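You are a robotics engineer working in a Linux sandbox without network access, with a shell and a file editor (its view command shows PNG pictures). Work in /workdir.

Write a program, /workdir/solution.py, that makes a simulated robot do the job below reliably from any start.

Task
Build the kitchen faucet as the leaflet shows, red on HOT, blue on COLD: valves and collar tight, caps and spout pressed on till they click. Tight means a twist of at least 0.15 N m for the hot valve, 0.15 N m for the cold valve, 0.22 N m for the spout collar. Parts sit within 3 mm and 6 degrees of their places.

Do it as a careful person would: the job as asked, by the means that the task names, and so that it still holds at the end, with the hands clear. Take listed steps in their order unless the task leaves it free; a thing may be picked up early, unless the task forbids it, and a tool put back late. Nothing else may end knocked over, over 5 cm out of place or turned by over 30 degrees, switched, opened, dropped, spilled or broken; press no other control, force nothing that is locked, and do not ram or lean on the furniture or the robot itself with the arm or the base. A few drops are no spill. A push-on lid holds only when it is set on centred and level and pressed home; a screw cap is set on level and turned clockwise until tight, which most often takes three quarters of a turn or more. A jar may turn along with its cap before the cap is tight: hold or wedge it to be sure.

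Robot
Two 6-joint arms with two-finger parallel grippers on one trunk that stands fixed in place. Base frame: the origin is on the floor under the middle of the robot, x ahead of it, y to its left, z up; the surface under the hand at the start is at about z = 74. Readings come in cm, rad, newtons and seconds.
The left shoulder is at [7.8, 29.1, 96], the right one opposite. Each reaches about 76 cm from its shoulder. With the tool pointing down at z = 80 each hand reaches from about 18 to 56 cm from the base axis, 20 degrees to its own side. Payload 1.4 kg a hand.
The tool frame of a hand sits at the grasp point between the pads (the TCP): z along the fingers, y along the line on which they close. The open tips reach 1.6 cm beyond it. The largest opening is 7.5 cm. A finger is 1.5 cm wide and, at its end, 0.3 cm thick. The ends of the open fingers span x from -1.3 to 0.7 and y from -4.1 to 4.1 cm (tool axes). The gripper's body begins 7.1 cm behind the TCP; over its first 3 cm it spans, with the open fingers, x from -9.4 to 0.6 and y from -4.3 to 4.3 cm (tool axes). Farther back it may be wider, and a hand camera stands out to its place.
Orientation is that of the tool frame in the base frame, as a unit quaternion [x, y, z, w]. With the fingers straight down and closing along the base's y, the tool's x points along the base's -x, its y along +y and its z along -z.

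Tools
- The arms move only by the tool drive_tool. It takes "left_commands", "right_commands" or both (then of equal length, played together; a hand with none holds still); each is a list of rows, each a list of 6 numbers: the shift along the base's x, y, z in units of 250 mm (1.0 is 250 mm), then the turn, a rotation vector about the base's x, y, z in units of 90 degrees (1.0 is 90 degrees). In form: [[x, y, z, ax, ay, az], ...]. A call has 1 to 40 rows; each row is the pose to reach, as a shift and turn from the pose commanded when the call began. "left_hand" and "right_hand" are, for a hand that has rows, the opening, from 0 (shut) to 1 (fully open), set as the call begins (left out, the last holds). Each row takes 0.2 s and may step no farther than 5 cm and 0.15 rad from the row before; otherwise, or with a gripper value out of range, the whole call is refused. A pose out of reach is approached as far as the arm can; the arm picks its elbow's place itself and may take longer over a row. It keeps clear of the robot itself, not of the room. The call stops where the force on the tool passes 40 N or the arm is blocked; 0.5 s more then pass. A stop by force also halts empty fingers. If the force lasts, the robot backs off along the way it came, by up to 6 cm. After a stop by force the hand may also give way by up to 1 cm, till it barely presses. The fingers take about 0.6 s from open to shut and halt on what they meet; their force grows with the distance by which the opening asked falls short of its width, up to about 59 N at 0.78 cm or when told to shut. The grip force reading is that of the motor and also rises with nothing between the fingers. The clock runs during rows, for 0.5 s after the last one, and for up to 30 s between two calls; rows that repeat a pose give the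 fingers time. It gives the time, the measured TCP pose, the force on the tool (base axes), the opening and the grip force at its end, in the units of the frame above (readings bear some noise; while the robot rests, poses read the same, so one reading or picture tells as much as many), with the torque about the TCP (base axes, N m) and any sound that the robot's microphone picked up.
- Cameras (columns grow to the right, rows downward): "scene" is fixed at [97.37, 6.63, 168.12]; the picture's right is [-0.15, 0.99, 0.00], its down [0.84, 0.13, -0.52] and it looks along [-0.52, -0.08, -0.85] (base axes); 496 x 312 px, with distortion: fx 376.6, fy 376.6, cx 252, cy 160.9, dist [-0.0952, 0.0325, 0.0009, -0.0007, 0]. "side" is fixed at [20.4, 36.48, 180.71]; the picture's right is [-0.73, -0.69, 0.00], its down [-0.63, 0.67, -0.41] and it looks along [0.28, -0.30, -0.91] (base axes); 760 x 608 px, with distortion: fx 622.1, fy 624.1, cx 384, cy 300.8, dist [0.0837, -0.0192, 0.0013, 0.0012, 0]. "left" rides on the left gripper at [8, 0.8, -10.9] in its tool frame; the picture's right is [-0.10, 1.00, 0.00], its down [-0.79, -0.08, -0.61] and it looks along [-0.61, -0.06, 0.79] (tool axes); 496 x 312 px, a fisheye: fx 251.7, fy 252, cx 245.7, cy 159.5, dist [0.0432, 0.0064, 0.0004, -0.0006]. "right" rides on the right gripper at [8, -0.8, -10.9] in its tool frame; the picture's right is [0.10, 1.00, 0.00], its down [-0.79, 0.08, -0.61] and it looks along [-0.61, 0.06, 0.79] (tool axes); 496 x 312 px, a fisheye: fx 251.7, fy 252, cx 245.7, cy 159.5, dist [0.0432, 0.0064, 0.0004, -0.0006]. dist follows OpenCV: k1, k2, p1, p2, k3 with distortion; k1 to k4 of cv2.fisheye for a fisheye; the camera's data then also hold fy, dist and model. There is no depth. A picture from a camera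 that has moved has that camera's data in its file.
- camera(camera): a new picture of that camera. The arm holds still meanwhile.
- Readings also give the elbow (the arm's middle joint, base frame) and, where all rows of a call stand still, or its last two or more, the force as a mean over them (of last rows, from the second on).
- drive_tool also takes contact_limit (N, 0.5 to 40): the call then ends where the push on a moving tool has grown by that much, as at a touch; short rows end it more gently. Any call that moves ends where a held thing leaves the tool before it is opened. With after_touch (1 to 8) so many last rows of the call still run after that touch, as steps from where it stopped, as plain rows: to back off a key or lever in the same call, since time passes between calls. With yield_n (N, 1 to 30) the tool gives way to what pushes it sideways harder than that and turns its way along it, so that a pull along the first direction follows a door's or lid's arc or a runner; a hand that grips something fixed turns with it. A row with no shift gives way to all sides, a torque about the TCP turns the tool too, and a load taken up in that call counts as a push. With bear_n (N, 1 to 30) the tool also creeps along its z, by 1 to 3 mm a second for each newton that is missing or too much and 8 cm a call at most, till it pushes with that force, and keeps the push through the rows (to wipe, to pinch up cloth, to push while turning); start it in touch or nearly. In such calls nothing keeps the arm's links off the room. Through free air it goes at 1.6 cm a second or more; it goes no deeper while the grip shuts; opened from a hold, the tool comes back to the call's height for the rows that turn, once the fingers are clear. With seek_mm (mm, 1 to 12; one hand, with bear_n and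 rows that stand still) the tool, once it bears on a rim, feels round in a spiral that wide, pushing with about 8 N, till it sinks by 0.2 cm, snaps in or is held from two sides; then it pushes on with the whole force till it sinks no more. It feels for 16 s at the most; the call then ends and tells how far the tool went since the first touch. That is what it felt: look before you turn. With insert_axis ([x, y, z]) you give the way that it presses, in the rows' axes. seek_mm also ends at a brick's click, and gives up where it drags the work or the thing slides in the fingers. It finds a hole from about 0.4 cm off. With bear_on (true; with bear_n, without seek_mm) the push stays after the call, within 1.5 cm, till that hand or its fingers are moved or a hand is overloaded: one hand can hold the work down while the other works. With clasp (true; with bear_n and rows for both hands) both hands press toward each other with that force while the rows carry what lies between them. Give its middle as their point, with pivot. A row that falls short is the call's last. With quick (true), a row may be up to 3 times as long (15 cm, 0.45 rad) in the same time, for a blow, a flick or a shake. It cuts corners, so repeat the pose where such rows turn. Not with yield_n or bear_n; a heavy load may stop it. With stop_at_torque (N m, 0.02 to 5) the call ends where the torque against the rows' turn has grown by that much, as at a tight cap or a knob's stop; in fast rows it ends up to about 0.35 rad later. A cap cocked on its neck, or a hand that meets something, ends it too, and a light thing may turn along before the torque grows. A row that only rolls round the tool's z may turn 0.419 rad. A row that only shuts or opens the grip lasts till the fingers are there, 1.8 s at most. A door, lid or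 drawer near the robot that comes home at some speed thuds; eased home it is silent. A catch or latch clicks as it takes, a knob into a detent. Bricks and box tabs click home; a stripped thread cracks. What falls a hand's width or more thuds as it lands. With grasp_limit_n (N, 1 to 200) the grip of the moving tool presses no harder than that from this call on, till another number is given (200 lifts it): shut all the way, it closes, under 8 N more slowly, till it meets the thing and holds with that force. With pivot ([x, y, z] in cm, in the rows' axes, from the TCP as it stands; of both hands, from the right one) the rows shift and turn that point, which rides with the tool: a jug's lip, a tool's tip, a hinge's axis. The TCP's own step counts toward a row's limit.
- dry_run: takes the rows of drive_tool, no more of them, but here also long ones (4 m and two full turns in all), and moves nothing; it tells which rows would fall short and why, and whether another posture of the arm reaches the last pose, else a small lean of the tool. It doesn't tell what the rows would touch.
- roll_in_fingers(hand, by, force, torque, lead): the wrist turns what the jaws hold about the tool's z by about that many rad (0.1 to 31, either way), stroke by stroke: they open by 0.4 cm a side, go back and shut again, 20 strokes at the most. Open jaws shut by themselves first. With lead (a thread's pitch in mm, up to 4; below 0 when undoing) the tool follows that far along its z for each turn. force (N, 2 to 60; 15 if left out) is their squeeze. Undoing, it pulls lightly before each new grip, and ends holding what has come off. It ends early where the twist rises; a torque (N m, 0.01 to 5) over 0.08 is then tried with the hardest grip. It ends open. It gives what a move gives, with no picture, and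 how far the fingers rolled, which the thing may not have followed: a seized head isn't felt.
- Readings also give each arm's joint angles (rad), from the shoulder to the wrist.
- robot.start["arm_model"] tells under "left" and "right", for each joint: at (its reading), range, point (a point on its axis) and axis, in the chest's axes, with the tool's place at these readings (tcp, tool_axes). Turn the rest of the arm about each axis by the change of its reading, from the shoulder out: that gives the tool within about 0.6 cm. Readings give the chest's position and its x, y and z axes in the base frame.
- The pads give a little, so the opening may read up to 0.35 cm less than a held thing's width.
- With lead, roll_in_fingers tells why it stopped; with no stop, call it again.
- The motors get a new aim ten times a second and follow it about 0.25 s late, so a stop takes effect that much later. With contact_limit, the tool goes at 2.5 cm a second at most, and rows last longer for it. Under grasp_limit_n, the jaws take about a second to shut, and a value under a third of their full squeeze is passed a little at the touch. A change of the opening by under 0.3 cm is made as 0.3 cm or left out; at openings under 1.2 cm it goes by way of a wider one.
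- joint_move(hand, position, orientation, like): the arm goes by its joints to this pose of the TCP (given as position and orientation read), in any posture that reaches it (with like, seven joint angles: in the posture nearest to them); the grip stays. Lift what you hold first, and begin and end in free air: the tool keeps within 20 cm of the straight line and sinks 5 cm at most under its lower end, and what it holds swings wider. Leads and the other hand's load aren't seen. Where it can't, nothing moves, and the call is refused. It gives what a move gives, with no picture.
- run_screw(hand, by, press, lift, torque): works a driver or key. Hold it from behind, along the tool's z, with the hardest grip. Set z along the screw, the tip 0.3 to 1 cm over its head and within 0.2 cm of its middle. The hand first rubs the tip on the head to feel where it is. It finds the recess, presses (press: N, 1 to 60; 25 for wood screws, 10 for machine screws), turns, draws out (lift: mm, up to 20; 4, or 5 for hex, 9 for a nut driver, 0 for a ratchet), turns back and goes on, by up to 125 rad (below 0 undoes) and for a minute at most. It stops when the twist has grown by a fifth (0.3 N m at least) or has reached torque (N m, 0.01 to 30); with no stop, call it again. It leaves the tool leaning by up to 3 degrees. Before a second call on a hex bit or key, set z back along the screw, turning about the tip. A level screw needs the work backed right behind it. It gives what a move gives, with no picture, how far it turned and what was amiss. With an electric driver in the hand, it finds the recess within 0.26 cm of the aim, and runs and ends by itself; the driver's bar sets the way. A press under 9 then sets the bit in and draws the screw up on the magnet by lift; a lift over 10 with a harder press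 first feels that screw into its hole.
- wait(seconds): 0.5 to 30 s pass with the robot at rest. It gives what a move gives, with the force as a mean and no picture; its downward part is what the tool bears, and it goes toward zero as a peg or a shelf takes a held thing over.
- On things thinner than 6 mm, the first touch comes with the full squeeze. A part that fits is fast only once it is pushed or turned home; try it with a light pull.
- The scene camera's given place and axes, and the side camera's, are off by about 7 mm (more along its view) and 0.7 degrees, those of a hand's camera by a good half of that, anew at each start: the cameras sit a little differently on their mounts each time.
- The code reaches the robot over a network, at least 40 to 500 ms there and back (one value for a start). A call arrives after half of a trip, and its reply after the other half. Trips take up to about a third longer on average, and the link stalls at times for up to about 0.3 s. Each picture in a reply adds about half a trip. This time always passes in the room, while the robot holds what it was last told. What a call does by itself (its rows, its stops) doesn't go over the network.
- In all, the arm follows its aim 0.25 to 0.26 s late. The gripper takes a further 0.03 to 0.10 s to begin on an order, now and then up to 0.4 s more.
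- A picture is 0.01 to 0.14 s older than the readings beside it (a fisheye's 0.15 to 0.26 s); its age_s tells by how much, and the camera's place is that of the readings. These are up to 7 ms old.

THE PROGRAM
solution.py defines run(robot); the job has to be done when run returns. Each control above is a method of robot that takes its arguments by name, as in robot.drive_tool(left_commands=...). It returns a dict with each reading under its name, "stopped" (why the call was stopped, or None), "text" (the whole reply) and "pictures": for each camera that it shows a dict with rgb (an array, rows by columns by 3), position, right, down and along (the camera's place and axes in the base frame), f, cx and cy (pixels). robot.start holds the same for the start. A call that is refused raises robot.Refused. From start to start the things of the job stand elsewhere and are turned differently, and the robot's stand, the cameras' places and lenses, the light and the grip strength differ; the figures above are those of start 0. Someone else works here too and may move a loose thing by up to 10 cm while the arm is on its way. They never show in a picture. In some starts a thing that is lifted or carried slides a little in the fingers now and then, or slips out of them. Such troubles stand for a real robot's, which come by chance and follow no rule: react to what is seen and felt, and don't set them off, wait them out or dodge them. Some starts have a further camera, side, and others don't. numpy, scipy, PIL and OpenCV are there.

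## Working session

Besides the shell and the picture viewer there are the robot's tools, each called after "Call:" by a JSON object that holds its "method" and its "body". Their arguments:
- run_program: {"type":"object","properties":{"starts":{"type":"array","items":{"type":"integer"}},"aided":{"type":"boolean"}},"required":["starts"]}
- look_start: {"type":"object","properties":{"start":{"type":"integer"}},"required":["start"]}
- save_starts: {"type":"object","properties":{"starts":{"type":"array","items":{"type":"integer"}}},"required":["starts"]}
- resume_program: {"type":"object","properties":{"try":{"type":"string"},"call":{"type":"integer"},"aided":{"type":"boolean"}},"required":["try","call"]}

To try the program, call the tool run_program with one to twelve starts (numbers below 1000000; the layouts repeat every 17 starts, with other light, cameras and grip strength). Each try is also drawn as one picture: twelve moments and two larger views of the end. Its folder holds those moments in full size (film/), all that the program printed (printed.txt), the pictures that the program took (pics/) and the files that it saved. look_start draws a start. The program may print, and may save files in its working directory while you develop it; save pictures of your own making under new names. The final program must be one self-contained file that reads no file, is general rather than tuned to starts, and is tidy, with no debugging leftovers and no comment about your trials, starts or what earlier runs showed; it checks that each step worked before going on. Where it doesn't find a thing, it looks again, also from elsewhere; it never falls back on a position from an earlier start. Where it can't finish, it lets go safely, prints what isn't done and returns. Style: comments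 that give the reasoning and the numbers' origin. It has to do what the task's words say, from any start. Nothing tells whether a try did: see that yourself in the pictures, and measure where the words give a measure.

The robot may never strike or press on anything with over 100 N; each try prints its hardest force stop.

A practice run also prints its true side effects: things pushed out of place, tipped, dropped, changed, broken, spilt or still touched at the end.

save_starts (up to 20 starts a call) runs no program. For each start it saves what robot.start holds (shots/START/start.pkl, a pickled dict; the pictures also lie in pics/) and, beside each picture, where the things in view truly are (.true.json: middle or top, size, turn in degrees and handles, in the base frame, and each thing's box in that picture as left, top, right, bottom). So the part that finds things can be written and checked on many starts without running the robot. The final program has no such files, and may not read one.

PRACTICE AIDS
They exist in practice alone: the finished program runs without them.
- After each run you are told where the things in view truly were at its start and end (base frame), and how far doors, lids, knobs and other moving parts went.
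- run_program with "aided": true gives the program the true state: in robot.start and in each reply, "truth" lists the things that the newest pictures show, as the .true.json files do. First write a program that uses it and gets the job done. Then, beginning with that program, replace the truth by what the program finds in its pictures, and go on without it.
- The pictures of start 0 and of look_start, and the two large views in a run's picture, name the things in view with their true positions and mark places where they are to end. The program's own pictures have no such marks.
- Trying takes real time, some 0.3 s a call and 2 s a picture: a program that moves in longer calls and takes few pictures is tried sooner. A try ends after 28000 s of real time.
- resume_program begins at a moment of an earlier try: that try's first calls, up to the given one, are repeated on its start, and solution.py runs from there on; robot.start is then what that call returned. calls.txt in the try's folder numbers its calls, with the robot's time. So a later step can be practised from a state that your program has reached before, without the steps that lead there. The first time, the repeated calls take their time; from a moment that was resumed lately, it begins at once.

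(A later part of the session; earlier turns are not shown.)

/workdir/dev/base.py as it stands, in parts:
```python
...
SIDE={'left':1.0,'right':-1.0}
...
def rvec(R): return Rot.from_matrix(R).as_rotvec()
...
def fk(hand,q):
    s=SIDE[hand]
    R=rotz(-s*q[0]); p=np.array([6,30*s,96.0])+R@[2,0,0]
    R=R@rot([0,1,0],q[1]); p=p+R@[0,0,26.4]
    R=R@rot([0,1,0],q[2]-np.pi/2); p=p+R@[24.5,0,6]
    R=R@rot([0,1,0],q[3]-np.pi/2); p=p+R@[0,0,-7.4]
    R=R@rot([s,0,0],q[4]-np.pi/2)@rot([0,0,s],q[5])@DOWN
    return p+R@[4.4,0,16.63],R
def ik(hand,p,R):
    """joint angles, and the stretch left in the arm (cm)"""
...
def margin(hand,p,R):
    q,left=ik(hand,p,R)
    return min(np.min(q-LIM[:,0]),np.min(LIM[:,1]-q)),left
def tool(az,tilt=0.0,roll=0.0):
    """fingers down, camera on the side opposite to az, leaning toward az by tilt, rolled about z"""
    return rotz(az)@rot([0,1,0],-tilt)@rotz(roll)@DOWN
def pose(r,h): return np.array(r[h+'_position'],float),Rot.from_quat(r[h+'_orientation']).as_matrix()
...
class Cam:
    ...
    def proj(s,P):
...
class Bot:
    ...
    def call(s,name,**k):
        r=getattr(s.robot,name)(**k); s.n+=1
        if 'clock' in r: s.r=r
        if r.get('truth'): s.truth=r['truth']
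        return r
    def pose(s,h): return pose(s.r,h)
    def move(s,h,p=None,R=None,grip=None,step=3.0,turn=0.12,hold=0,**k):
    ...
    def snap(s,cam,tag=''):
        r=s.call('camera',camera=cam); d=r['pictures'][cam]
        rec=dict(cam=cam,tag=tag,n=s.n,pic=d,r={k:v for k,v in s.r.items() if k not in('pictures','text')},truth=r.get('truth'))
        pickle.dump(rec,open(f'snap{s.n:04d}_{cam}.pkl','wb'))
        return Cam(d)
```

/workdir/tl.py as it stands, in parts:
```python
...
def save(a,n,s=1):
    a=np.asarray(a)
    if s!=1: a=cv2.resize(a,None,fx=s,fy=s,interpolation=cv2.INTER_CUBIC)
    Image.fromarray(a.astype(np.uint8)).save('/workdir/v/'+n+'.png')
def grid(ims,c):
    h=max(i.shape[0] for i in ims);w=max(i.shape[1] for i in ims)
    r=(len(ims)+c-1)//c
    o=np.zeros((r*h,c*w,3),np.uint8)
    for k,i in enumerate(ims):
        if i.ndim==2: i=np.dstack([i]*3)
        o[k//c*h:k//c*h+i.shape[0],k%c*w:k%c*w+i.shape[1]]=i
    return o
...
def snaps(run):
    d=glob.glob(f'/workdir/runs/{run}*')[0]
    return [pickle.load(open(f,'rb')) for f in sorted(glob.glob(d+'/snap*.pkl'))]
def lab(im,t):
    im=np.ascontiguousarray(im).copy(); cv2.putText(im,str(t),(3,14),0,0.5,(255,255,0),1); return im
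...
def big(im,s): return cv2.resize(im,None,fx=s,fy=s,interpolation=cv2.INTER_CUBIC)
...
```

```bash
cd /workdir; grep real runs/00[678]*/printed.txt; python3 -c "
from tl import *
for k,f in enumerate(sorted(glob.glob('runs/00[678]*/fr.pkl'))):
    L=pickle.load(open(f,'rb')); q0=L[0][1]
    for t,c,q,q2,F,_ in (L[:45] if k==0 else L[:14:2]): print(t.ljust(8),(c-q0)*1000,'q-c',np.round((q2-c)*1000,1),F)
    E=np.array([(q2-c)*1000 for t,c,q,q2,F,_ in L if t=='back']); print('back',abs(E).mean(0))
    E=np.array([(q2-c)*1000 for t,c,q,q2,F,_ in L if t=='hold']); print('hold',abs(E).mean(0))
"
```

```text
runs/006_start0/printed.txt:real 48.95921516418457 73.7 67
runs/006_start0/printed.txt:real 80.30688643455505 104.2 89
runs/006_start3/printed.txt:real 44.75999927520752 68.2 67
runs/006_start3/printed.txt:real 77.49697136878967 97.1 89
runs/006_start5/printed.txt:real 49.826770067214966 79.5 67
runs/006_start5/printed.txt:real 85.35559296607971 112.0 89
start    [0. 0. 0. 0. 0. 0.] q-c [ 1.5 -5.2  6.8  4.8  3.1  4.8] [-2.2, 0.4, -0.1]
wait     [0. 0. 0. 0. 0. 0.] q-c [ 1.6 -6.8  9.3  1.9  3.5  4.9] [-1.8, 0.9, 0.3]
wait     [0. 0. 0. 0. 0. 0.] q-c [ 1.5 -6.4  8.7  2.1  3.5  4.8] [-0.5, 0.5, -1.0]
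wait     [0. 0. 0. 0. 0. 0.] q-c [ 1.4 -6.   8.1  2.3  3.5  4.7] [-0.8, 1.0, -0.4]
ramp1    [1.5 1.5 1.5 1.5 1.5 1.5] q-c [ 0.1 -6.9  8.5 -1.6  2.   3.4] [1.3, -0.4, 0.8]
ramp2    [3. 3. 3. 3. 3. 3.] q-c [-0.2 -6.1  8.9 -3.5 -0.2  1.2] [-1.8, -0.1, 0.1]
ramp3    [4.5 4.5 4.5 4.5 4.5 4.5] q-c [-2.7 -0.3  1.7 -0.7 -2.9  0.8] [-2.1, 1.0, 0.9]
ramp4    [6. 6. 6. 6. 6. 6.] q-c [-2.  -3.9 10.3 -5.9 -3.1 -0.6] [0.2, 0.1, -0.2]
ramp5    [7.5 7.5 7.5 7.5 7.5 7.5] q-c [-2.9 -5.7 10.5 -8.7 -4.6 -3.5] [0.7, -0.1, 0.8]
ramp6    [9. 9. 9. 9. 9. 9.] q-c [ 0.1 -6.3  8.4 -7.3 -0.1 -3. ] [0.0, 0.1, 0.1]
ramp7    [10.5 10.5 10.5 10.5 10.5 10.5] q-c [-0.3  1.8 -0.9 -0.9 -3.6 -5.1] [-2.7, 0.3, -1.1]
ramp8    [12. 12. 12. 12. 12. 12.] q-c [-1.2 -2.5  8.7 -4.3 -4.3 -6. ] [1.9, -0.5, 0.9]
ramp7    [10.5 10.5 10.5 10.5 10.5 10.5] q-c [-0.7 -1.5  5.1 -3.2 -1.5 -3.7] [-1.6, 0.4, 0.0]
ramp6    [9. 9. 9. 9. 9. 9.] q-c [-2.2  1.   0.2  0.9 -3.9 -2.9] [2.1, -1.1, 0.6]
ramp5    [7.5 7.5 7.5 7.5 7.5 7.5] q-c [-1.  -0.4  3.4 -2.2 -1.2 -1.9] [-2.4, 0.2, 0.1]
ramp4    [6. 6. 6. 6. 6. 6.] q-c [ 0.8  1.8  0.6  1.   0.8 -0.1] [-2.1, 1.1, -1.6]
ramp3    [4.5 4.5 4.5 4.5 4.5 4.5] q-c [-1.1  2.6 -1.3  1.4 -3.2  0.4] [1.5, -0.7, 0.0]
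ramp2    [3. 3. 3. 3. 3. 3.] q-c [-0.5  0.4  8.  -2.8  0.6  2.8] [3.0, -1.2, -0.5]
ramp1    [1.5 1.5 1.5 1.5 1.5 1.5] q-c [-0.1  2.7  1.1  0.   1.2  3.3] [-1.2, 0.1, 0.4]
ramp0    [ 0.  0.  0. -0.  0.  0.] q-c [ 1.5 -0.2  6.8 -4.6  1.7  2.6] [0.6, -0.1, -0.1]
ramp-1   [-1.5 -1.5 -1.5 -1.5 -1.5 -1.5] q-c [-1.2  2.2  2.  -0.4 -0.9  2.7] [-1.5, 0.9, -0.4]
ramp-2   [-3. -3. -3. -3. -3. -3.] q-c [-1.   2.4 -3.1  5.   1.3  4.4] [-1.0, 0.5, -0.2]
ramp-3   [-4.5 -4.5 -4.5 -4.5 -4.5 -4.5] q-c [-1.6 -0.3  5.3 -0.5  0.6 -1.9] [0.3, -0.1, -1.2]
ramp-4   [-6. -6. -6. -6. -6. -6.] q-c [ 0.1 -2.3  3.7 -2.8  2.2  1.4] [-1.2, 0.5, -0.5]
ramp-5   [-7.5 -7.5 -7.5 -7.5 -7.5 -7.5] q-c [-2.1  1.7 -1.3  2.4  1.2  1.4] [-0.4, -0.6, -0.1]
ramp-6   [-9. -9. -9. -9. -9. -9.] q-c [-0.9  3.6 -4.7  4.4  3.6  4.6] [-1.3, -0.2, 0.0]
ramp-7   [-10.5 -10.5 -10.5 -10.5 -10.5 -10.5] q-c [-4.   5.8 -5.4  4.5 -1.9 -1.8] [-0.6, 0.6, -0.6]
ramp-8   [-12. -12. -12. -12. -12. -12.] q-c [-2.5  0.9  1.2 -0.8  1.1 -0.7] [1.1, -1.0, -0.1]
ramp-7   [-10.5 -10.5 -10.5 -10.5 -10.5 -10.5] q-c [-2.8  0.6  2.4 -1.7  1.1 -0.9] [2.3, -0.7, -0.5]
ramp-6   [-9. -9. -9. -9. -9. -9.] q-c [-1.  -1.6  1.5 -3.4  0.1 -1.5] [0.9, 0.1, -0.2]
ramp-5   [-7.5 -7.5 -7.5 -7.5 -7.5 -7.5] q-c [-4.4 -0.7 -6.2  2.8 -4.5 -4.2] [0.4, 0.6, 0.0]
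ramp-4   [-6. -6. -6. -6. -6. -6.] q-c [-2.9  1.  -7.7  6.7 -3.1 -4.9] [-1.7, 0.6, -0.5]
ramp-3   [-4.5 -4.5 -4.5 -4.5 -4.5 -4.5] q-c [-2.7 -0.4 -6.7  4.5 -4.6 -4.8] [0.0, 0.2, 0.4]
ramp-2   [-3. -3. -3. -3. -3. -3.] q-c [-4.2 -1.7 -0.7  1.2 -7.5 -8.1] [1.1, -0.3, 0.2]
ramp-1   [-1.5 -1.5 -1.5 -1.5 -1.5 -1.5] q-c [-0.1 -3.8  2.7 -1.4 -1.9 -0.4] [-0.2, 0.2, -0.1]
ramp0    [ 0.  0.  0. -0.  0.  0.] q-c [-3.1 -6.4  9.2 -6.3 -6.4 -3.2] [0.4, 1.5, -0.4]
rand     [ 10.37  24.65   9.91 -39.09  27.16  13.39] q-c [ -4.3  -9.1  10.7  -2.4 -10.8  -7.7] [-1.2, 2.0, -0.3]
back     [0. 0. 0. 0. 0. 0.] q-c [ 0.2  6.9  0.4 -1.   3.   5.5] [-0.3, 0.0, -0.6]
hold     [0. 0. 0. 0. 0. 0.] q-c [-0.   7.6 -1.1 -0.2  3.   5.3] [0.2, 0.3, -0.4]
rand     [-16.11  17.43  10.94   8.82   0.85  16.4 ] q-c [-2.9 -5.4  7.6 -4.3  1.4 -4.8] [-1.2, 1.0, -0.3]
back     [0. 0. 0. 0. 0. 0.] q-c [-3.5 -4.  14.2 -5.8  2.7  1.8] [-1.2, 0.0, -0.3]
hold     [0. 0. 0. 0. 0. 0.] q-c [-4.6 -4.  11.4 -5.4  0.9  0.9] [0.1, -0.3, -1.3]
rand     [-22.09  -4.89 -14.46  17.97   1.19  -8.77] q-c [-3.7  1.2  4.9 -4.   1.1  0.6] [-2.1, 0.3, -0.8]
back     [0. 0. 0. 0. 0. 0.] q-c [-0.8 -3.1  3.2  0.7  5.2 -4. ] [0.5, 0.0, 0.8]
hold     [0. 0. 0. 0. 0. 0.] q-c [-1.2 -4.   5.  -0.6  3.1 -4.2] [0.1, 0.5, 1.3]
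back [1.92 4.09 4.51 3.7  3.75 3.64]
hold [1.94 4.16 4.44 3.3  3.36 3.92]
start    [0. 0. 0. 0. 0. 0.] q-c [ -0.5   6.1 -13.2   9.5   3.9   6.7] [-3.2, 1.1, 0.3]
wait     [0. 0. 0. 0. 0. 0.] q-c [ -0.5   7.  -14.6  10.    3.9   6.7] [-2.0, 0.2, 0.4]
ramp1    [1.5 1.5 1.5 1.5 1.5 1.5] q-c [ 0.2  5.6 -8.6  5.3  3.8  5.3] [0.5, -0.9, 0.6]
ramp3    [4.5 4.5 4.5 4.5 4.5 4.5] q-c [-0.5  1.5  2.1 -2.1  1.4  2.6] [-1.0, 0.5, -1.1]
ramp5    [7.5 7.5 7.5 7.5 7.5 7.5] q-c [-0.6  1.  -4.4  0.3 -0.1  0.4] [0.6, -0.7, 0.0]
ramp7    [10.5 10.5 10.5 10.5 10.5 10.5] q-c [-1.7 -0.3  0.4 -0.1 -3.5 -2.6] [-0.9, 0.5, 0.2]
ramp7    [10.5 10.5 10.5 10.5 10.5 10.5] q-c [-2.  -0.1 -1.   1.3 -3.5 -2.5] [0.5, -0.1, -0.3]
back [2.63 3.63 3.08 2.83 2.11 4.26]
hold [2.44 2.47 2.69 2.61 2.27 3.66]
start    [0. 0. 0. 0. 0. 0.] q-c [ 0.9 -6.8  7.9 -2.6  4.3  1.8] [-1.1, 1.3, 0.0]
wait     [0. 0. 0. 0. 0. 0.] q-c [ 0.1 -6.5  7.7 -2.8  4.2  0.9] [-1.0, -0.4, 0.2]
ramp1    [1.5 1.5 1.5 1.5 1.5 1.5] q-c [-1.4 -1.7  0.4 -0.7  1.9 -0. ] [-2.0, 0.5, -0.2]
ramp3    [4.5 4.5 4.5 4.5 4.5 4.5] q-c [-0.4 -1.7 -3.8  2.7 -0.1 -1.1] [0.2, -0.2, 1.1]
ramp5    [7.5 7.5 7.5 7.5 7.5 7.5] q-c [-3.3 -1.7  1.8  0.3 -3.6 -4. ] [-1.3, 1.2, -0.4]
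ramp7    [10.5 10.5 10.5 10.5 10.5 10.5] q-c [ 0.  -1.9 -1.9  2.3 -1.3 -6.9] [-1.9, 0.7, -1.0]
ramp7    [10.5 10.5 10.5 10.5 10.5 10.5] q-c [-0.2 -1.5  2.4  1.6 -2.2 -7.1] [0.7, -0.1, -1.1]
back [1.8  3.64 2.47 1.87 4.   4.85]
hold [1.72 3.82 2.96 2.   3.93 5.09]
```

```bash
cd /workdir; python3 -c "
from tl import *
for k,f in enumerate(sorted(glob.glob('runs/00[678]*/fr.pkl'))[1:2]):
    L=pickle.load(open(f,'rb')); p0,R0=fk('left',L[0][1])
    for t,c,q,q2,F,cl in L[:50]:
        pc,Rc=fk('left',c); p,R=fk('left',q2)
        print(t.ljust(8),(pc-p0)*10,'err mm',np.round((p-pc)*10,1),np.round(rvec(R@Rc.T)*1000,1),'q-q2',np.round((q-q2)*1000,1))
S=snaps('006_start0')
save(grid([big(s['pic']['rgb'],1.5) for s in S[:8]],2),'g1')
"
```

```text
start    [0. 0. 0.] err mm [1.2 0.1 0.9] [3.2 1.2 7.8] q-q2 [ 1.9  0.7 -0.3 -0.3  1.6 -0.3]
wait     [0. 0. 0.] err mm [ 1.3 -0.   0.9] [3.2 1.2 7.8] q-q2 [ 1.8  0.2  0.5 -0.6  1.6 -0.4]
wait     [0. 0. 0.] err mm [1.4 0.  0.9] [3.2 1.2 7.8] q-q2 [ 1.9 -0.2  1.1 -0.9  1.6 -0.3]
wait     [0. 0. 0.] err mm [1.4 0.  0.9] [3.2 1.2 7.8] q-q2 [ 1.9 -0.2  1.1 -0.9  1.6 -0.3]
ramp1    [-0.98 -0.06 -0.97] err mm [ 0.9 -0.  -0. ] [3.3 1.  5.7] q-q2 [-0.3 -1.3  2.6 -0.7  0.2 -0.4]
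ramp2    [-1.97 -0.11 -1.94] err mm [ 0.7  0.2 -0.8] [1.3 1.2 5.4] q-q2 [ 0.4 -1.5  3.1 -1.9  0.9 -0.8]
ramp3    [-2.96 -0.16 -2.9 ] err mm [-0.   0.4 -1.1] [1.4 1.  3.3] q-q2 [ 0.4 -0.2  0.9 -0.3  1.6 -0.7]
ramp4    [-3.95 -0.2  -3.86] err mm [ 0.8 -0.3  0.7] [-1.3 -2.7  1.1] q-q2 [ 0.7 -0.4 -0.5  1.3 -0.5 -0.5]
ramp5    [-4.94 -0.25 -4.82] err mm [ 1.1 -0.3  0.7] [-1.4 -2.8  1. ] q-q2 [-0.4 -1.7  0.4 -0.7  0.1 -1.5]
ramp6    [-5.93 -0.28 -5.76] err mm [ 0.9 -0.2  1.1] [-3.4 -2.6 -1.3] q-q2 [ 0.6  0.5 -0.2 -0.1  1.  -0.5]
ramp7    [-6.92 -0.32 -6.71] err mm [0.  0.2 0. ] [-2.7  1.2 -1.4] q-q2 [ 0.6 -1.4  1.6 -1.2  0.5 -1.5]
ramp8    [-7.92 -0.35 -7.65] err mm [0.6 0.5 0.5] [-5.2 -0.3 -1.3] q-q2 [ 0.1  1.2 -1.4  2.   0.9 -1.5]
ramp7    [-6.92 -0.32 -6.71] err mm [0.1 0.3 0.3] [-2.7  1.4 -1.1] q-q2 [-0.1  1.4 -2.   2.3 -1.5 -1.6]
ramp6    [-5.93 -0.28 -5.76] err mm [ 0.  -0.1 -0. ] [ 0.2  4.8 -1.2] q-q2 [-0.1  0.1  0.7  0.1 -1.5 -1.2]
ramp5    [-4.94 -0.25 -4.82] err mm [-0.5 -0.1 -1.7] [-0.1  3.  -1.1] q-q2 [-1.1  1.  -1.3  2.4 -0.6 -0.3]
ramp4    [-3.95 -0.2  -3.86] err mm [-0.4 -0.2 -1.3] [ 2.   2.7 -0.8] q-q2 [-0.7  1.6 -2.9  1.4 -1.3  0.2]
ramp3    [-2.96 -0.16 -2.9 ] err mm [-0.6  0.1 -1.3] [2.3 4.9 1.3] q-q2 [-0.6 -1.4  1.6 -0.7  0.4  0.2]
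ramp2    [-1.97 -0.11 -1.94] err mm [ 0.4 -0.2 -0.5] [3.8 2.7 3.6] q-q2 [-1.5 -0.1  1.  -1.4 -0.8 -0.6]
ramp1    [-0.98 -0.06 -0.97] err mm [ 0.3  0.4 -0.2] [5.7 2.6 5.9] q-q2 [-0.6 -0.9  1.2 -2.  -1.4 -0.6]
ramp0    [ 0. -0.  0.] err mm [ 0.8  0.3 -0.4] [3.6 3.2 7.8] q-q2 [ 0.2 -0.3 -1.   0.4  2.  -0.1]
ramp-1   [0.98 0.06 0.98] err mm [-0.2  0.6 -1.3] [0.8 8.  5.5] q-q2 [-0.7 -1.4  2.5 -0.8 -0.3 -0.7]
ramp-2   [1.96 0.12 1.96] err mm [ 0.7  0.8 -0.3] [2.  3.7 5.6] q-q2 [-0.2  0.9 -2.3  2.6  0.5 -0.7]
ramp-3   [2.94 0.19 2.95] err mm [ 0.3  0.5 -1.3] [4.5 5.5 3.9] q-q2 [-0.5 -1.4  0.8 -1.2  0.2  0.1]
ramp-4   [3.92 0.26 3.94] err mm [ 0.1  0.8 -0.8] [6.3 5.4 6.3] q-q2 [-1.1 -1.   1.9 -1.8 -0.4 -0.4]
ramp-5   [4.89 0.34 4.94] err mm [-0.4  0.4 -1.5] [7.  7.5 4.4] q-q2 [ 1.  -1.  -0.9 -0.7  1.3  1.4]
ramp-6   [5.87 0.41 5.94] err mm [-0.8  1.1 -1.8] [ 6.  12.   2.4] q-q2 [ 0.7 -0.9  1.7 -2.7  1.2  0.6]
ramp-7   [6.84 0.49 6.95] err mm [-0.4  0.9 -1.2] [4.2 4.3 4.3] q-q2 [-0.3 -0.8  0.4 -0.2 -1.  -0.1]
ramp-8   [7.81 0.58 7.97] err mm [0.9 0.8 0.2] [3.1 0.7 6.5] q-q2 [ 1.   1.  -1.7  2.2 -0.2  0.2]
ramp-7   [6.84 0.49 6.95] err mm [ 0.3  0.9 -0.6] [3.6 2.4 6.3] q-q2 [-0.7 -0.1  0.2 -0.7 -1.5 -1.4]
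ramp-6   [5.87 0.41 5.94] err mm [ 0.1  0.2 -0.3] [1.9 0.4 0.1] q-q2 [-0.7 -0.7  1.5 -1.5  0.9  1.6]
ramp-5   [4.89 0.34 4.94] err mm [-0.1  0.9 -0. ] [-0.7 -1.3  1.7] q-q2 [-0.2  2.5 -2.1  3.1  1.2  0.1]
ramp-4   [3.92 0.26 3.94] err mm [0.6 0.1 0.6] [-0.3  0.4  1.5] q-q2 [-0.5 -1.   0.6 -0.4 -0.2 -2.1]
ramp-3   [2.94 0.19 2.95] err mm [ 0.6 -0.3  1. ] [-2.5 -1.4 -0.8] q-q2 [ 0.5 -0.4  1.2  0.3  0.  -0.1]
ramp-2   [1.96 0.12 1.96] err mm [ 0.2 -0.7  1.2] [-4.3 -1.3 -3.1] q-q2 [ 0.4  1.4 -1.1  2.   0.5 -2.3]
ramp-1   [0.98 0.06 0.98] err mm [ 0.3 -0.3  0.8] [-3.8  2.6 -1. ] q-q2 [ 0.5 -0.7  1.5 -1.8  1.9  1.5]
ramp0    [ 0. -0.  0.] err mm [0.1 0.3 0.7] [-6.2  0.9 -1.3] q-q2 [ 0.6  0.9 -0.   0.1  0.3  1.6]
rand     [  4.52  -2.34 -12.  ] err mm [-0.7  1.3  1. ] [-8.   4.9 -7.4] q-q2 [-0.1  0.6 -2.3  1.5  2.1  2.1]
back     [0. 0. 0.] err mm [ 0.8  0.6 -2. ] [3.8 3.1 5.8] q-q2 [ 0.7 -0.9  0.5 -0.6 -0.7 -0.6]
hold     [0. 0. 0.] err mm [ 0.9  0.6 -1.9] [1.5 1.6 5.7] q-q2 [-0.6  1.1 -2.3  2.5  1.  -0.1]
rand     [-3.66  8.   -9.5 ] err mm [1.  0.7 1.5] [ 0.5 -6.8 -1.9] q-q2 [-1.4 -1.   0.4 -0.   0.2  0.5]
back     [0. 0. 0.] err mm [ 0.4  2.4 -1.9] [1.9 5.6 9.5] q-q2 [ 0.5  1.  -1.6  1.1  0.2 -0.1]
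hold     [0. 0. 0.] err mm [ 0.   1.7 -2.4] [0.1 5.9 7.4] q-q2 [ 0.2  1.4 -2.3  1.7  2.1  0.5]
rand     [3.63 8.99 5.51] err mm [ 0.6  1.4 -2.3] [-0.5  2.1  6.2] q-q2 [-0.2  1.5 -1.4  1.9  0.1  1. ]
back     [0. 0. 0.] err mm [0.4 1.6 0.4] [-0.1  1.7  1.2] q-q2 [-0.4 -0.4 -1.5  0.8  1.9 -0.8]
hold     [0. 0. 0.] err mm [-0.2  1.7 -0.5] [ 2.4  3.2 -0.6] q-q2 [ 0.6 -1.  -0.3 -0.3  0.3  0.3]
rand     [ 7.76 12.85  3.1 ] err mm [-2.  -0.  -2.7] [-5.2 13.6 -8.5] q-q2 [ 0.9  1.8 -0.8  0.7  1.5  0.5]
back     [0. 0. 0.] err mm [0.3 0.  0.2] [-2.3 -3.8 11.5] q-q2 [ 0.2  0.1 -0.9  0.6  1.  -0.2]
hold     [0. 0. 0.] err mm [0.2 0.  0.1] [-1.9 -1.8 11.4] q-q2 [ 0.3  0.5  1.2 -1.9  1.4 -0.1]
rand     [18.89 29.88 24.  ] err mm [-0.4  2.6 -1.4] [0.6 7.2 3. ] q-q2 [ 1.1 -0.2 -0.2 -0.6 -0.5 -0.3]
back     [0. 0. 0.] err mm [0.7 0.6 2.3] [ 0.2 -4.5  5.4] q-q2 [ 0.7  0.6 -0.2 -0.9  0.7 -0.2]
```

View /workdir/v/g1.png

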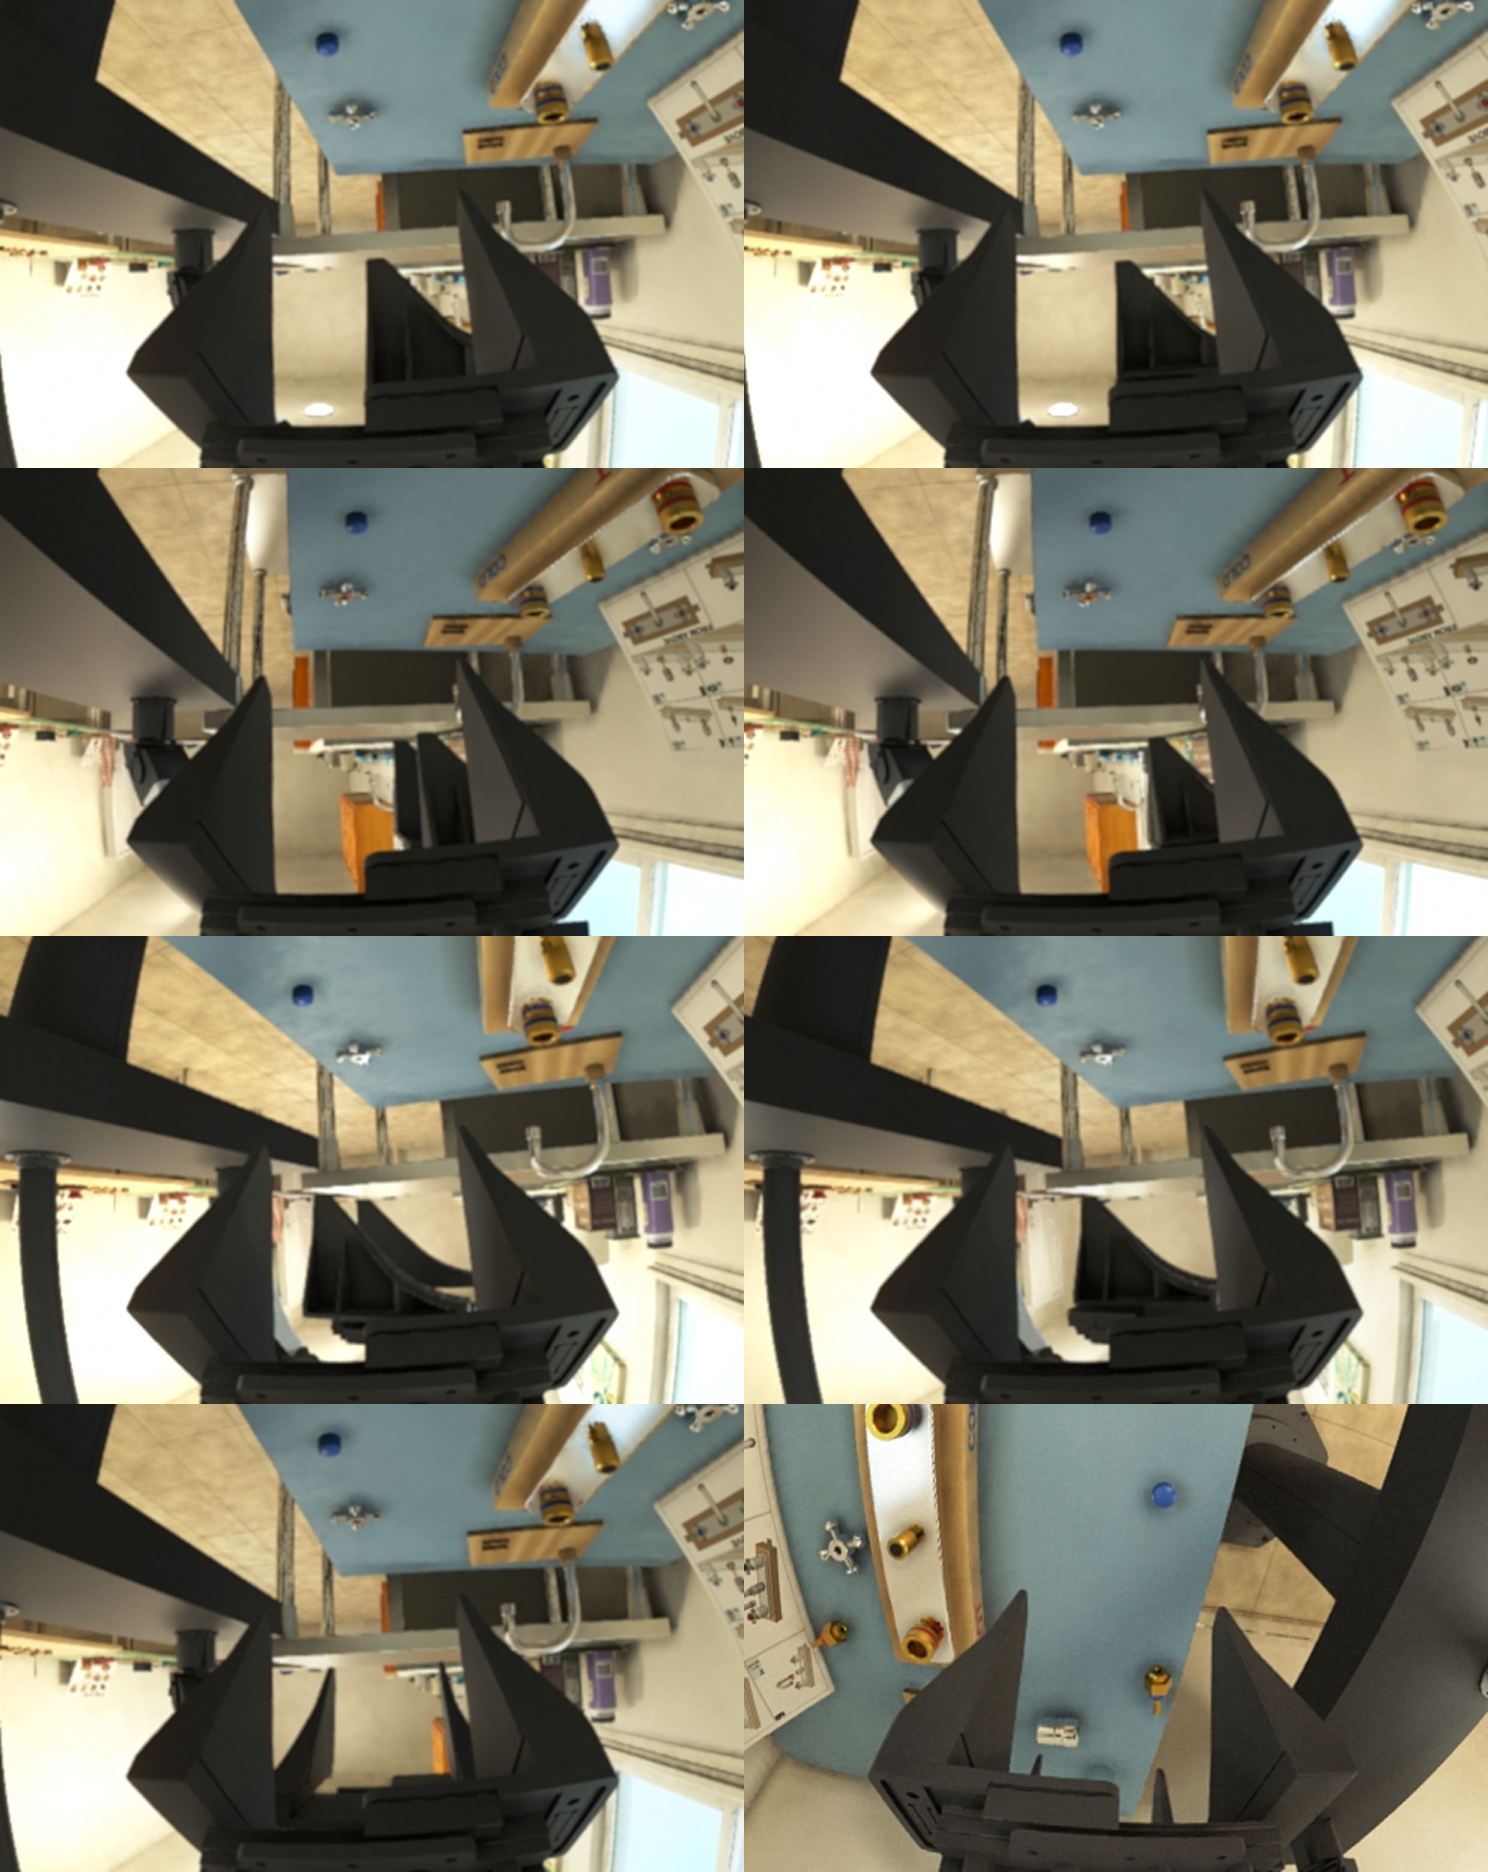

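```bash
cd /workdir
cat > dev/e4.py <<'E'
def run(robot):
    b=Bot(robot); eye=robot.start['pictures']['side']['position']
    b.move('left',[28,30,102],tool(0))
    p=np.array([31,-27,103.]); az=math.atan2(*(p-eye)[1::-1])
    for a,g in((az-np.pi/2,7.5),(az,7.5),(az,0),(az,3)):
        R=tool(a); print(margin('right',p,R))
        b.move('right',p,R,grip=g,hold=3); b.snap('side'); b.snap('right')
E
cat dev/base.py dev/e4.py > solution.py
```

```text
(no output)
```

Call:
{"method": "run_program", "body": {"starts": [4], "aided": true}}

```text
start 4: the program ran to its end; ended at 16 s after 13 calls; force stops 0; side effects: none; picture: runs/007_start4/film.png
truly, at the start (base frame, cm): jumper washer middle [42.2, 32.3, 75.4], turned -42.0 degrees; valve shroud middle [20.2, 29.6, 76.6], turned -154.0 degrees; cross handle middle [30.8, -10.5, 74.8], turned 91.0 degrees; jumper washer middle [29.0, 23.8, 75.4], turned 175.0 degrees; valve shroud middle [33.4, 0.0, 76.6], turned -96.0 degrees; cross handle middle [28.7, 13.7, 74.8], turned 176.0 degrees; spout seal middle [25.0, -2.7, 74.2], turned -153.0 degrees; hot valve middle [61.9, 40.0, 75.3], turned 169.0 degrees; hot index cap middle [56.9, 5.2, 74.8], turned -58.0 degrees; cold valve middle [58.5, 11.2, 75.3], turned -167.0 degrees; cold index cap middle [20.2, 7.6, 74.8], turned -137.0 degrees; spout collar middle [55.1, 20.5, 75.7], turned -83.0 degrees; swan neck spout middle [39.9, -31.2, 83.5], turned -75.0 degrees; spout board middle [38.3, -28.5, 75.6], turned -75.0 degrees; valve board middle [53.6, 34.4, 75.2], turned -105.0 degrees
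truly, at the end (base frame, cm): jumper washer middle [42.2, 32.3, 75.4], turned -42.0 degrees; valve shroud middle [20.2, 29.6, 76.6], turned -154.0 degrees; cross handle middle [30.8, -10.5, 74.8], turned 91.0 degrees; jumper washer middle [29.0, 23.8, 75.4], turned 175.0 degrees; valve shroud middle [33.4, 0.0, 76.6], turned -96.0 degrees; cross handle middle [28.7, 13.7, 74.8], turned 176.0 degrees; spout seal middle [25.0, -2.7, 74.2], turned -153.0 degrees; hot valve middle [61.9, 40.0, 75.3], turned 169.0 degrees; hot index cap middle [56.9, 5.2, 74.8], turned -58.0 degrees; cold valve middle [58.5, 11.2, 75.3], turned -167.0 degrees; cold index cap middle [20.2, 7.6, 74.8], turned -137.0 degrees; spout collar middle [55.1, 20.5, 75.7], turned -83.0 degrees; swan neck spout middle [39.9, -31.2, 83.5], turned -75.0 degrees; spout board middle [38.3, -28.5, 75.6], turned -75.0 degrees; valve board middle [53.6, 34.4, 75.2], turned -105.0 degrees
(np.float64(0.018534611686691793), 10.821053756264511)
(np.float64(0.018714803573828265), 10.866074177747016)
(np.float64(0.018714803573828265), 10.866074177747016)
(np.float64(0.018714803573828265), 10.866074177747016)
```

```bash
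cd /workdir; python3 -c "
from tl import *
S=[s for s in snaps('007') if s['cam']=='side']; o=[]
for i,s in enumerate(S[:3]):
    c=Cam(s['pic']); p,R=pose(s['r'],'right'); k=20
    a,z=np.meshgrid(np.arange(13,-13,-1/k) if i==0 else np.arange(-12,12,1/k),np.arange(-30,4,1/k))
    P=p+(np.dstack([a,0*a,z]) if i==0 else np.dstack([0*a,a,z]))@R.T
    uv=c.proj(P).astype(np.float32); im=cv2.remap(c.rgb,uv[...,0],uv[...,1],cv2.INTER_CUBIC); im=(255*(im/255.)**.55).astype(np.uint8)
    im[::40,:,0]=255; im[:,(20 if i==0 else 0)::40,0]=255; im[600]=(0,255,0); im[:,260 if i==0 else 240]=(0,255,0)
    o.append(im)
save(grid(o,3),'g1')
"
```

```text
(no output)
```

View /workdir/v/g1.png

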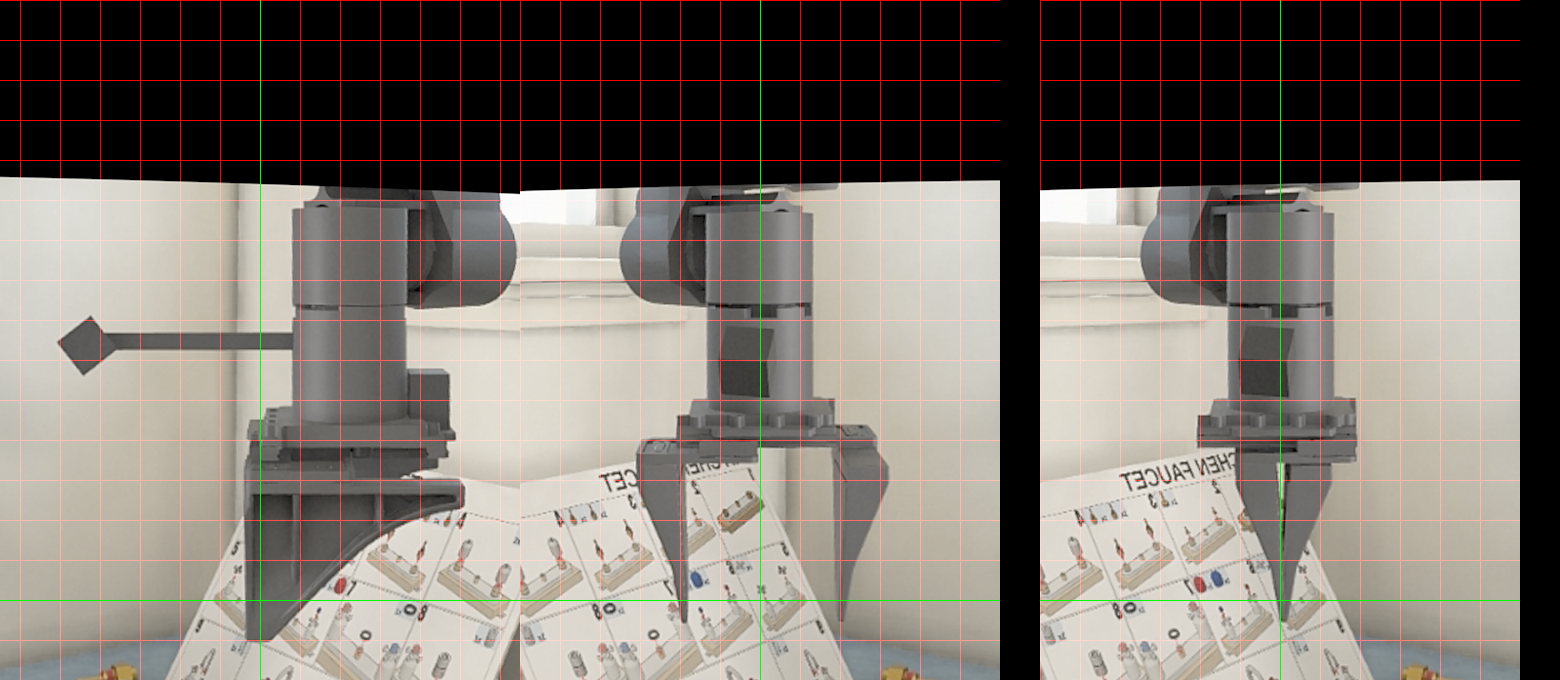

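```bash
cd /workdir
cat > dev/exp.py <<'E'
DQ={'left':np.radians([-1.29,-0.01,0.33,0.31,-2.68,-1.11]),'right':np.radians([0.51,-0.03,0.53,-0.39,1.51,1.03])}
FAU=np.array([38.44,5.01,0]); HOT=FAU+[0,10.15,0]; COLD=FAU-[0,10.15,0]
class X(Bot):
    def true(s,h):
        return fk(h,ik(h,*s.pose(h))[0]+DQ[h])
    def go(s,h,p,R,fix=0,**k):
        m=margin(h,p,R)
        if m[0]<0.02 or m[1]<0.2: print('LIMIT',m,ik(h,p,R)[0])
        p2,R2=fk(h,ik(h,p,R)[0]-DQ[h]); r=s.move(h,p2,R2,**k)
        for i in range(fix):
            e=p2-s.pose(h)[0]
            if np.linalg.norm(e)<.06: break
            r=s.move(h,s.cmd[h][0]+e*.7)
        return r
    def rel(s,h,d,**k): return s.move(h,s.cmd[h][0]+d,**k)
    def find(s,name,near=None):
        L=[t for t in s.truth if t['name']==name]
        if not L: return None
        return L[0] if near is None else min(L,key=lambda t:np.linalg.norm(np.array(t['centre'][:2])-near[:2]))
    def rep(s,h,tag,name=None):
        p,R=s.true(h); r=s.r; t=s.find(name,p) if name else None
        base=('clock','left_','right_','chest','left joints','right joints')
        extra=[l for l in r['text'].split('\n') if not l.startswith(base)]
        print(f'[{s.n}] {tag}: tcp',p,'F',r[h+'_force'],'T',r[h+'_ft_torque'],'w',r[h+'_gripper_width'],r[h+'_grasp_force'],'|',t and (t['centre'],t['yaw'],t['tilt']),*extra)
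    def grip(s,h,w,n=3,**k): return s.move(h,grip=w,hold=n,**k)
    def seek(s,h,mm=4,n=8,rows=3,**k):
        r=s.call('drive_tool',**{h+'_commands':[[0]*6]*rows},bear_n=n,seek_mm=mm,insert_axis=[0,0,-1],**k); s.cmd[h]=s.pose(h); return r
    def servo(s,h,name,xy,off=(0,0)):
        for i in range(4):
            t=s.find(name,s.true(h)[0]); e=np.array(xy[:2])+off-t['centre'][:2]
            if np.linalg.norm(e)<.08: break
            s.rel(h,np.r_[e*.8,0])
E
cat > dev/e5.py <<'E'
def run(robot):
    b=X(robot); h='left'; n='jumper washer'
    b.go('right',[28,-30,102],tool(0))
    for src,az,dst,az2,off in(([23.4,30.3,0],0,HOT,-.4,(0,0)),([18.7,13.6,0],-1.7,COLD,-.8,(.25,.1))):
        src=np.array(src); R=tool(az,.1)
        b.go(h,src+[0,0,95],R); b.go(h,src+[0,0,81],R,grip=3); b.snap(h)
        b.go(h,src+[0,0,77.3],R,fix=2); b.rep(h,'at',n); b.snap(h)
        b.grip(h,0,grasp_limit_n=30); b.rep(h,'shut',n); b.snap(h)
        b.go(h,src+[0,0,92],R); b.rep(h,'up',n)
        R=tool(az2,.1); b.go(h,dst+[0,0,90],R); b.go(h,dst+[0,0,84.2],R,fix=2); b.snap(h); b.rep(h,'over',n)
        b.servo(h,n,dst,off); b.rep(h,'servo',n)
        b.seek(h); b.rep(h,'seek',n); b.snap(h)
        b.grip(h,2); b.rep(h,'open',n); b.rel(h,[0,0,10]); b.snap(h); b.rep(h,'off',n)
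E
cat dev/base.py dev/exp.py dev/e5.py > solution.py
```

```text
(no output)
```

Call:
{"method": "run_program", "body": {"starts": [8], "aided": true}}

```text
start 8: the program ran to its end; ended at 83 s after 49 calls; force stops 0; side effects: none; picture: runs/008_start8/film.png
truly, at the start (base frame, cm): jumper washer middle [18.7, 13.6, 75.4], turned -109.0 degrees; valve shroud middle [24.8, 47.0, 76.6], turned 26.0 degrees; cross handle middle [25.3, -31.0, 74.8], turned -173.0 degrees; jumper washer middle [23.4, 30.3, 75.4], turned -149.0 degrees; valve shroud middle [25.1, 18.7, 76.6], turned 65.0 degrees; cross handle middle [21.3, -9.8, 74.8], turned -75.0 degrees; spout seal middle [25.7, -7.0, 74.2], turned -61.0 degrees; hot valve middle [49.5, 36.1, 75.3], turned -97.0 degrees; hot index cap middle [24.4, 1.5, 74.8], turned 110.0 degrees; cold valve middle [42.0, 44.6, 75.3], turned 12.0 degrees; cold index cap middle [21.1, 39.2, 74.8], turned -131.0 degrees; spout collar middle [30.3, 8.2, 75.7], turned -168.0 degrees; swan neck spout middle [47.4, -27.2, 83.5], turned -91.0 degrees; valve board middle [41.5, 34.0, 75.2], turned -90.0 degrees; spout board middle [46.6, -24.2, 75.6], turned -91.0 degrees; faucet leaflet middle [65.2, 18.0, 87.3], turned -93.0 degrees
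truly, at the end (base frame, cm): jumper washer middle [18.7, 13.6, 75.4], turned -109.0 degrees; valve shroud middle [24.8, 47.0, 76.6], turned 26.0 degrees; cross handle middle [25.3, -31.0, 74.8], turned -173.0 degrees; jumper washer middle [23.4, 30.3, 75.4], turned -149.0 degrees; valve shroud middle [25.1, 18.7, 76.6], turned 65.0 degrees; cross handle middle [21.3, -9.8, 74.8], turned -75.0 degrees; spout seal middle [25.7, -7.0, 74.2], turned -61.0 degrees; hot valve middle [49.5, 36.1, 75.3], turned -97.0 degrees; hot index cap middle [24.4, 1.5, 74.8], turned 110.0 degrees; cold valve middle [42.0, 44.6, 75.3], turned 12.0 degrees; cold index cap middle [21.1, 39.2, 74.8], turned -131.0 degrees; spout collar middle [30.3, 8.2, 75.7], turned -168.0 degrees; swan neck spout middle [47.4, -27.2, 83.5], turned -91.0 degrees; spout board middle [46.6, -24.2, 75.6], turned -91.0 degrees; faucet leaflet middle [68.1, 18.2, 87.3], turned -92.0 degrees; valve board middle [41.5, 34.0, 75.2], turned -90.0 degrees
cm and 0.0 rad)
[16] over: tcp [38.4  15.13 85.44] F [-1.0, 0.5, 1.0] T [0.01, 0.03, 0.01] w 0.0 26.5 | ([18.7, 13.6, 75.4], -109.0, 0)
[20] servo: tcp [54.44 16.7  85.11] F [0.0, 0.4, 0.7] T [0.02, -0.03, -0.01] w 0.0 26.7 | ([23.4, 30.3, 75.4], -149.0, 0) left hand out of reach, approached as far as the arm can: row 1 (row 1: the arm can't take that pose from this posture; short by 2.9 cm and 0.0 rad)
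[21] seek: tcp [54.13 16.74 77.33] F [-0.9, 0.2, 2.4] T [-0.04, -0.26, -0.02] w 0.0 26.3 | ([23.4, 30.3, 75.4], -149.0, 0)
[23] open: tcp [54.12 16.72 77.14] F [1.0, 0.0, 0.7] T [0.03, -0.1, -0.03] w 2.0 0.0 | ([23.4, 30.3, 75.4], -149.0, 0)
[25] off: tcp [54.11 16.65 86.12] F [-1.8, 0.3, 0.1] T [0.0, -0.03, 0.02] w 2.0 0.0 | ([23.4, 30.3, 75.4], -149.0, 0) left hand out of reach, approached as far as the arm can: row 4 (row 4: the arm can't take that pose from this posture; short by 0.9 cm and 0.0 rad)
[31] at: tcp [18.63 13.57 84.42] F [-0.1, 0.1, 0.7] T [0.03, 0.02, -0.01] w 3.01 0.1 | ([18.7, 13.6, 75.4], -109.0, 0) left hand out of reach, approached as far as the arm can: row 1 (row 1: the arm would meet the robot's body; short by 2.5 cm and 0.0 rad) stops so far: 1
[33] shut: tcp [18.6  13.56 84.33] F [-0.3, 0.7, 0.3] T [-0.02, 0.0, -0.02] w 0.0 13.6 | ([18.7, 13.6, 75.4], -109.0, 0) stops so far: 1
[35] up: tcp [ 18.64  13.31 104.8 ] F [-0.1, 0.5, -0.7] T [0.0, 0.02, -0.02] w 0.0 13.3 | ([18.7, 13.6, 75.4], -109.0, 0) left hand out of reach, approached as far as the arm can: row 8 (row 8: joint 4 at its end (1 is at the shoulder); short by 1.6 cm and 0.0 rad) stops so far: 1
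[40] over: tcp [37.66 -4.52 85.5 ] F [0.0, 0.7, 0.2] T [0.02, 0.0, 0.02] w 0.0 13.4 | ([18.7, 13.6, 75.4], -109.0, 0) stops so far: 1
[44] servo: tcp [40.38 -6.83 85.43] F [-0.4, 1.2, -0.3] T [-0.01, 0.01, 0.0] w 0.0 13.4 | ([18.7, 13.6, 75.4], -109.0, 0) left hand out of reach, approached as far as the arm can: row 1 (row 1: the arm can't take that pose from this posture; short by 2.8 cm and 0.0 rad) stops so far: 1
[45] seek: tcp [40.2  -6.66 80.18] F [-1.1, -0.7, 7.4] T [-0.06, 0.03, -0.02] w 0.0 13.6 | ([18.7, 13.6, 75.4], -109.0, 0) the left tool went since the first touch: [0.02, 0.0, 0.03] stops so far: 1
[47] open: tcp [40.9  -6.65 80.28] F [4.7, -3.3, 10.3] T [0.04, 0.21, 0.02] w 1.96 0.1 | ([18.7, 13.6, 75.4], -109.0, 0) stops so far: 1
[49] off: tcp [39.55 -5.43 89.56] F [-1.0, 2.9, 0.2] T [-0.02, -0.01, 0.0] w 2.0 0.2 | ([18.7, 13.6, 75.4], -109.0, 0) stops so far: 1
```

```bash
cd /workdir; cat runs/008*/printed.txt | head -8;  cat >> tl.py <<'E'
def sheet(run,c=4,crop=(20,220,120,370),k=1.5,sel=None,name='g1'):
    S=snaps(run)
    if sel is not None: S=S[sel]
    save(grid([lab(big(s['pic']['rgb'][crop[0]:crop[1],crop[2]:crop[3]] if s['cam'] in SIDE else cv2.resize(s['pic']['rgb'],(crop[3]-crop[2],crop[1]-crop[0])),k),f"{s['n']} {s['tag']}") for s in S],c),name)
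E
python3 -c "
from tl import *
sheet('008')"
```

```text
[7] at: tcp [23.18 30.43 87.71] F [0.3, -0.2, 1.4] T [-0.01, 0.04, -0.01] w 3.02 0.1 | ([23.4, 30.3, 75.4], -149.0, 0) left hand out of reach, approached as far as the arm can: row 1 (row 1: the arm would meet the robot's body; short by 2.4 cm and 0.0 rad)
[9] shut: tcp [23.24 30.45 87.71] F [0.7, -0.5, -0.1] T [-0.04, 0.02, 0.01] w 0.0 26.8 | ([23.4, 30.3, 75.4], -149.0, 0)
[11] up: tcp [ 23.3   30.47 104.77] F [-1.3, -0.5, -0.8] T [-0.01, 0.02, 0.02] w 0.0 26.8 | ([23.4, 30.3, 75.4], -149.0, 0) left hand out of reach, approached as far as the arm can: row 6 (row 6: joint 4 at its end (1 is at the shoulder); short by 0.6 cm and 0.0 rad)
[16] over: tcp [38.4  15.13 85.44] F [-1.0, 0.5, 1.0] T [0.01, 0.03, 0.01] w 0.0 26.5 | ([18.7, 13.6, 75.4], -109.0, 0)
[20] servo: tcp [54.44 16.7  85.11] F [0.0, 0.4, 0.7] T [0.02, -0.03, -0.01] w 0.0 26.7 | ([23.4, 30.3, 75.4], -149.0, 0) left hand out of reach, approached as far as the arm can: row 1 (row 1: the arm can't take that pose from this posture; short by 2.9 cm and 0.0 rad)
[21] seek: tcp [54.13 16.74 77.33] F [-0.9, 0.2, 2.4] T [-0.04, -0.26, -0.02] w 0.0 26.3 | ([23.4, 30.3, 75.4], -149.0, 0)
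[23] open: tcp [54.12 16.72 77.14] F [1.0, 0.0, 0.7] T [0.03, -0.1, -0.03] w 2.0 0.0 | ([23.4, 30.3, 75.4], -149.0, 0)
[25] off: tcp [54.11 16.65 86.12] F [-1.8, 0.3, 0.1] T [0.0, -0.03, 0.02] w 2.0 0.0 | ([23.4, 30.3, 75.4], -149.0, 0) left hand out of reach, approached as far as the arm can: row 4 (row 4: the arm can't take that pose from this posture; short by 0.9 cm and 0.0 rad)
```

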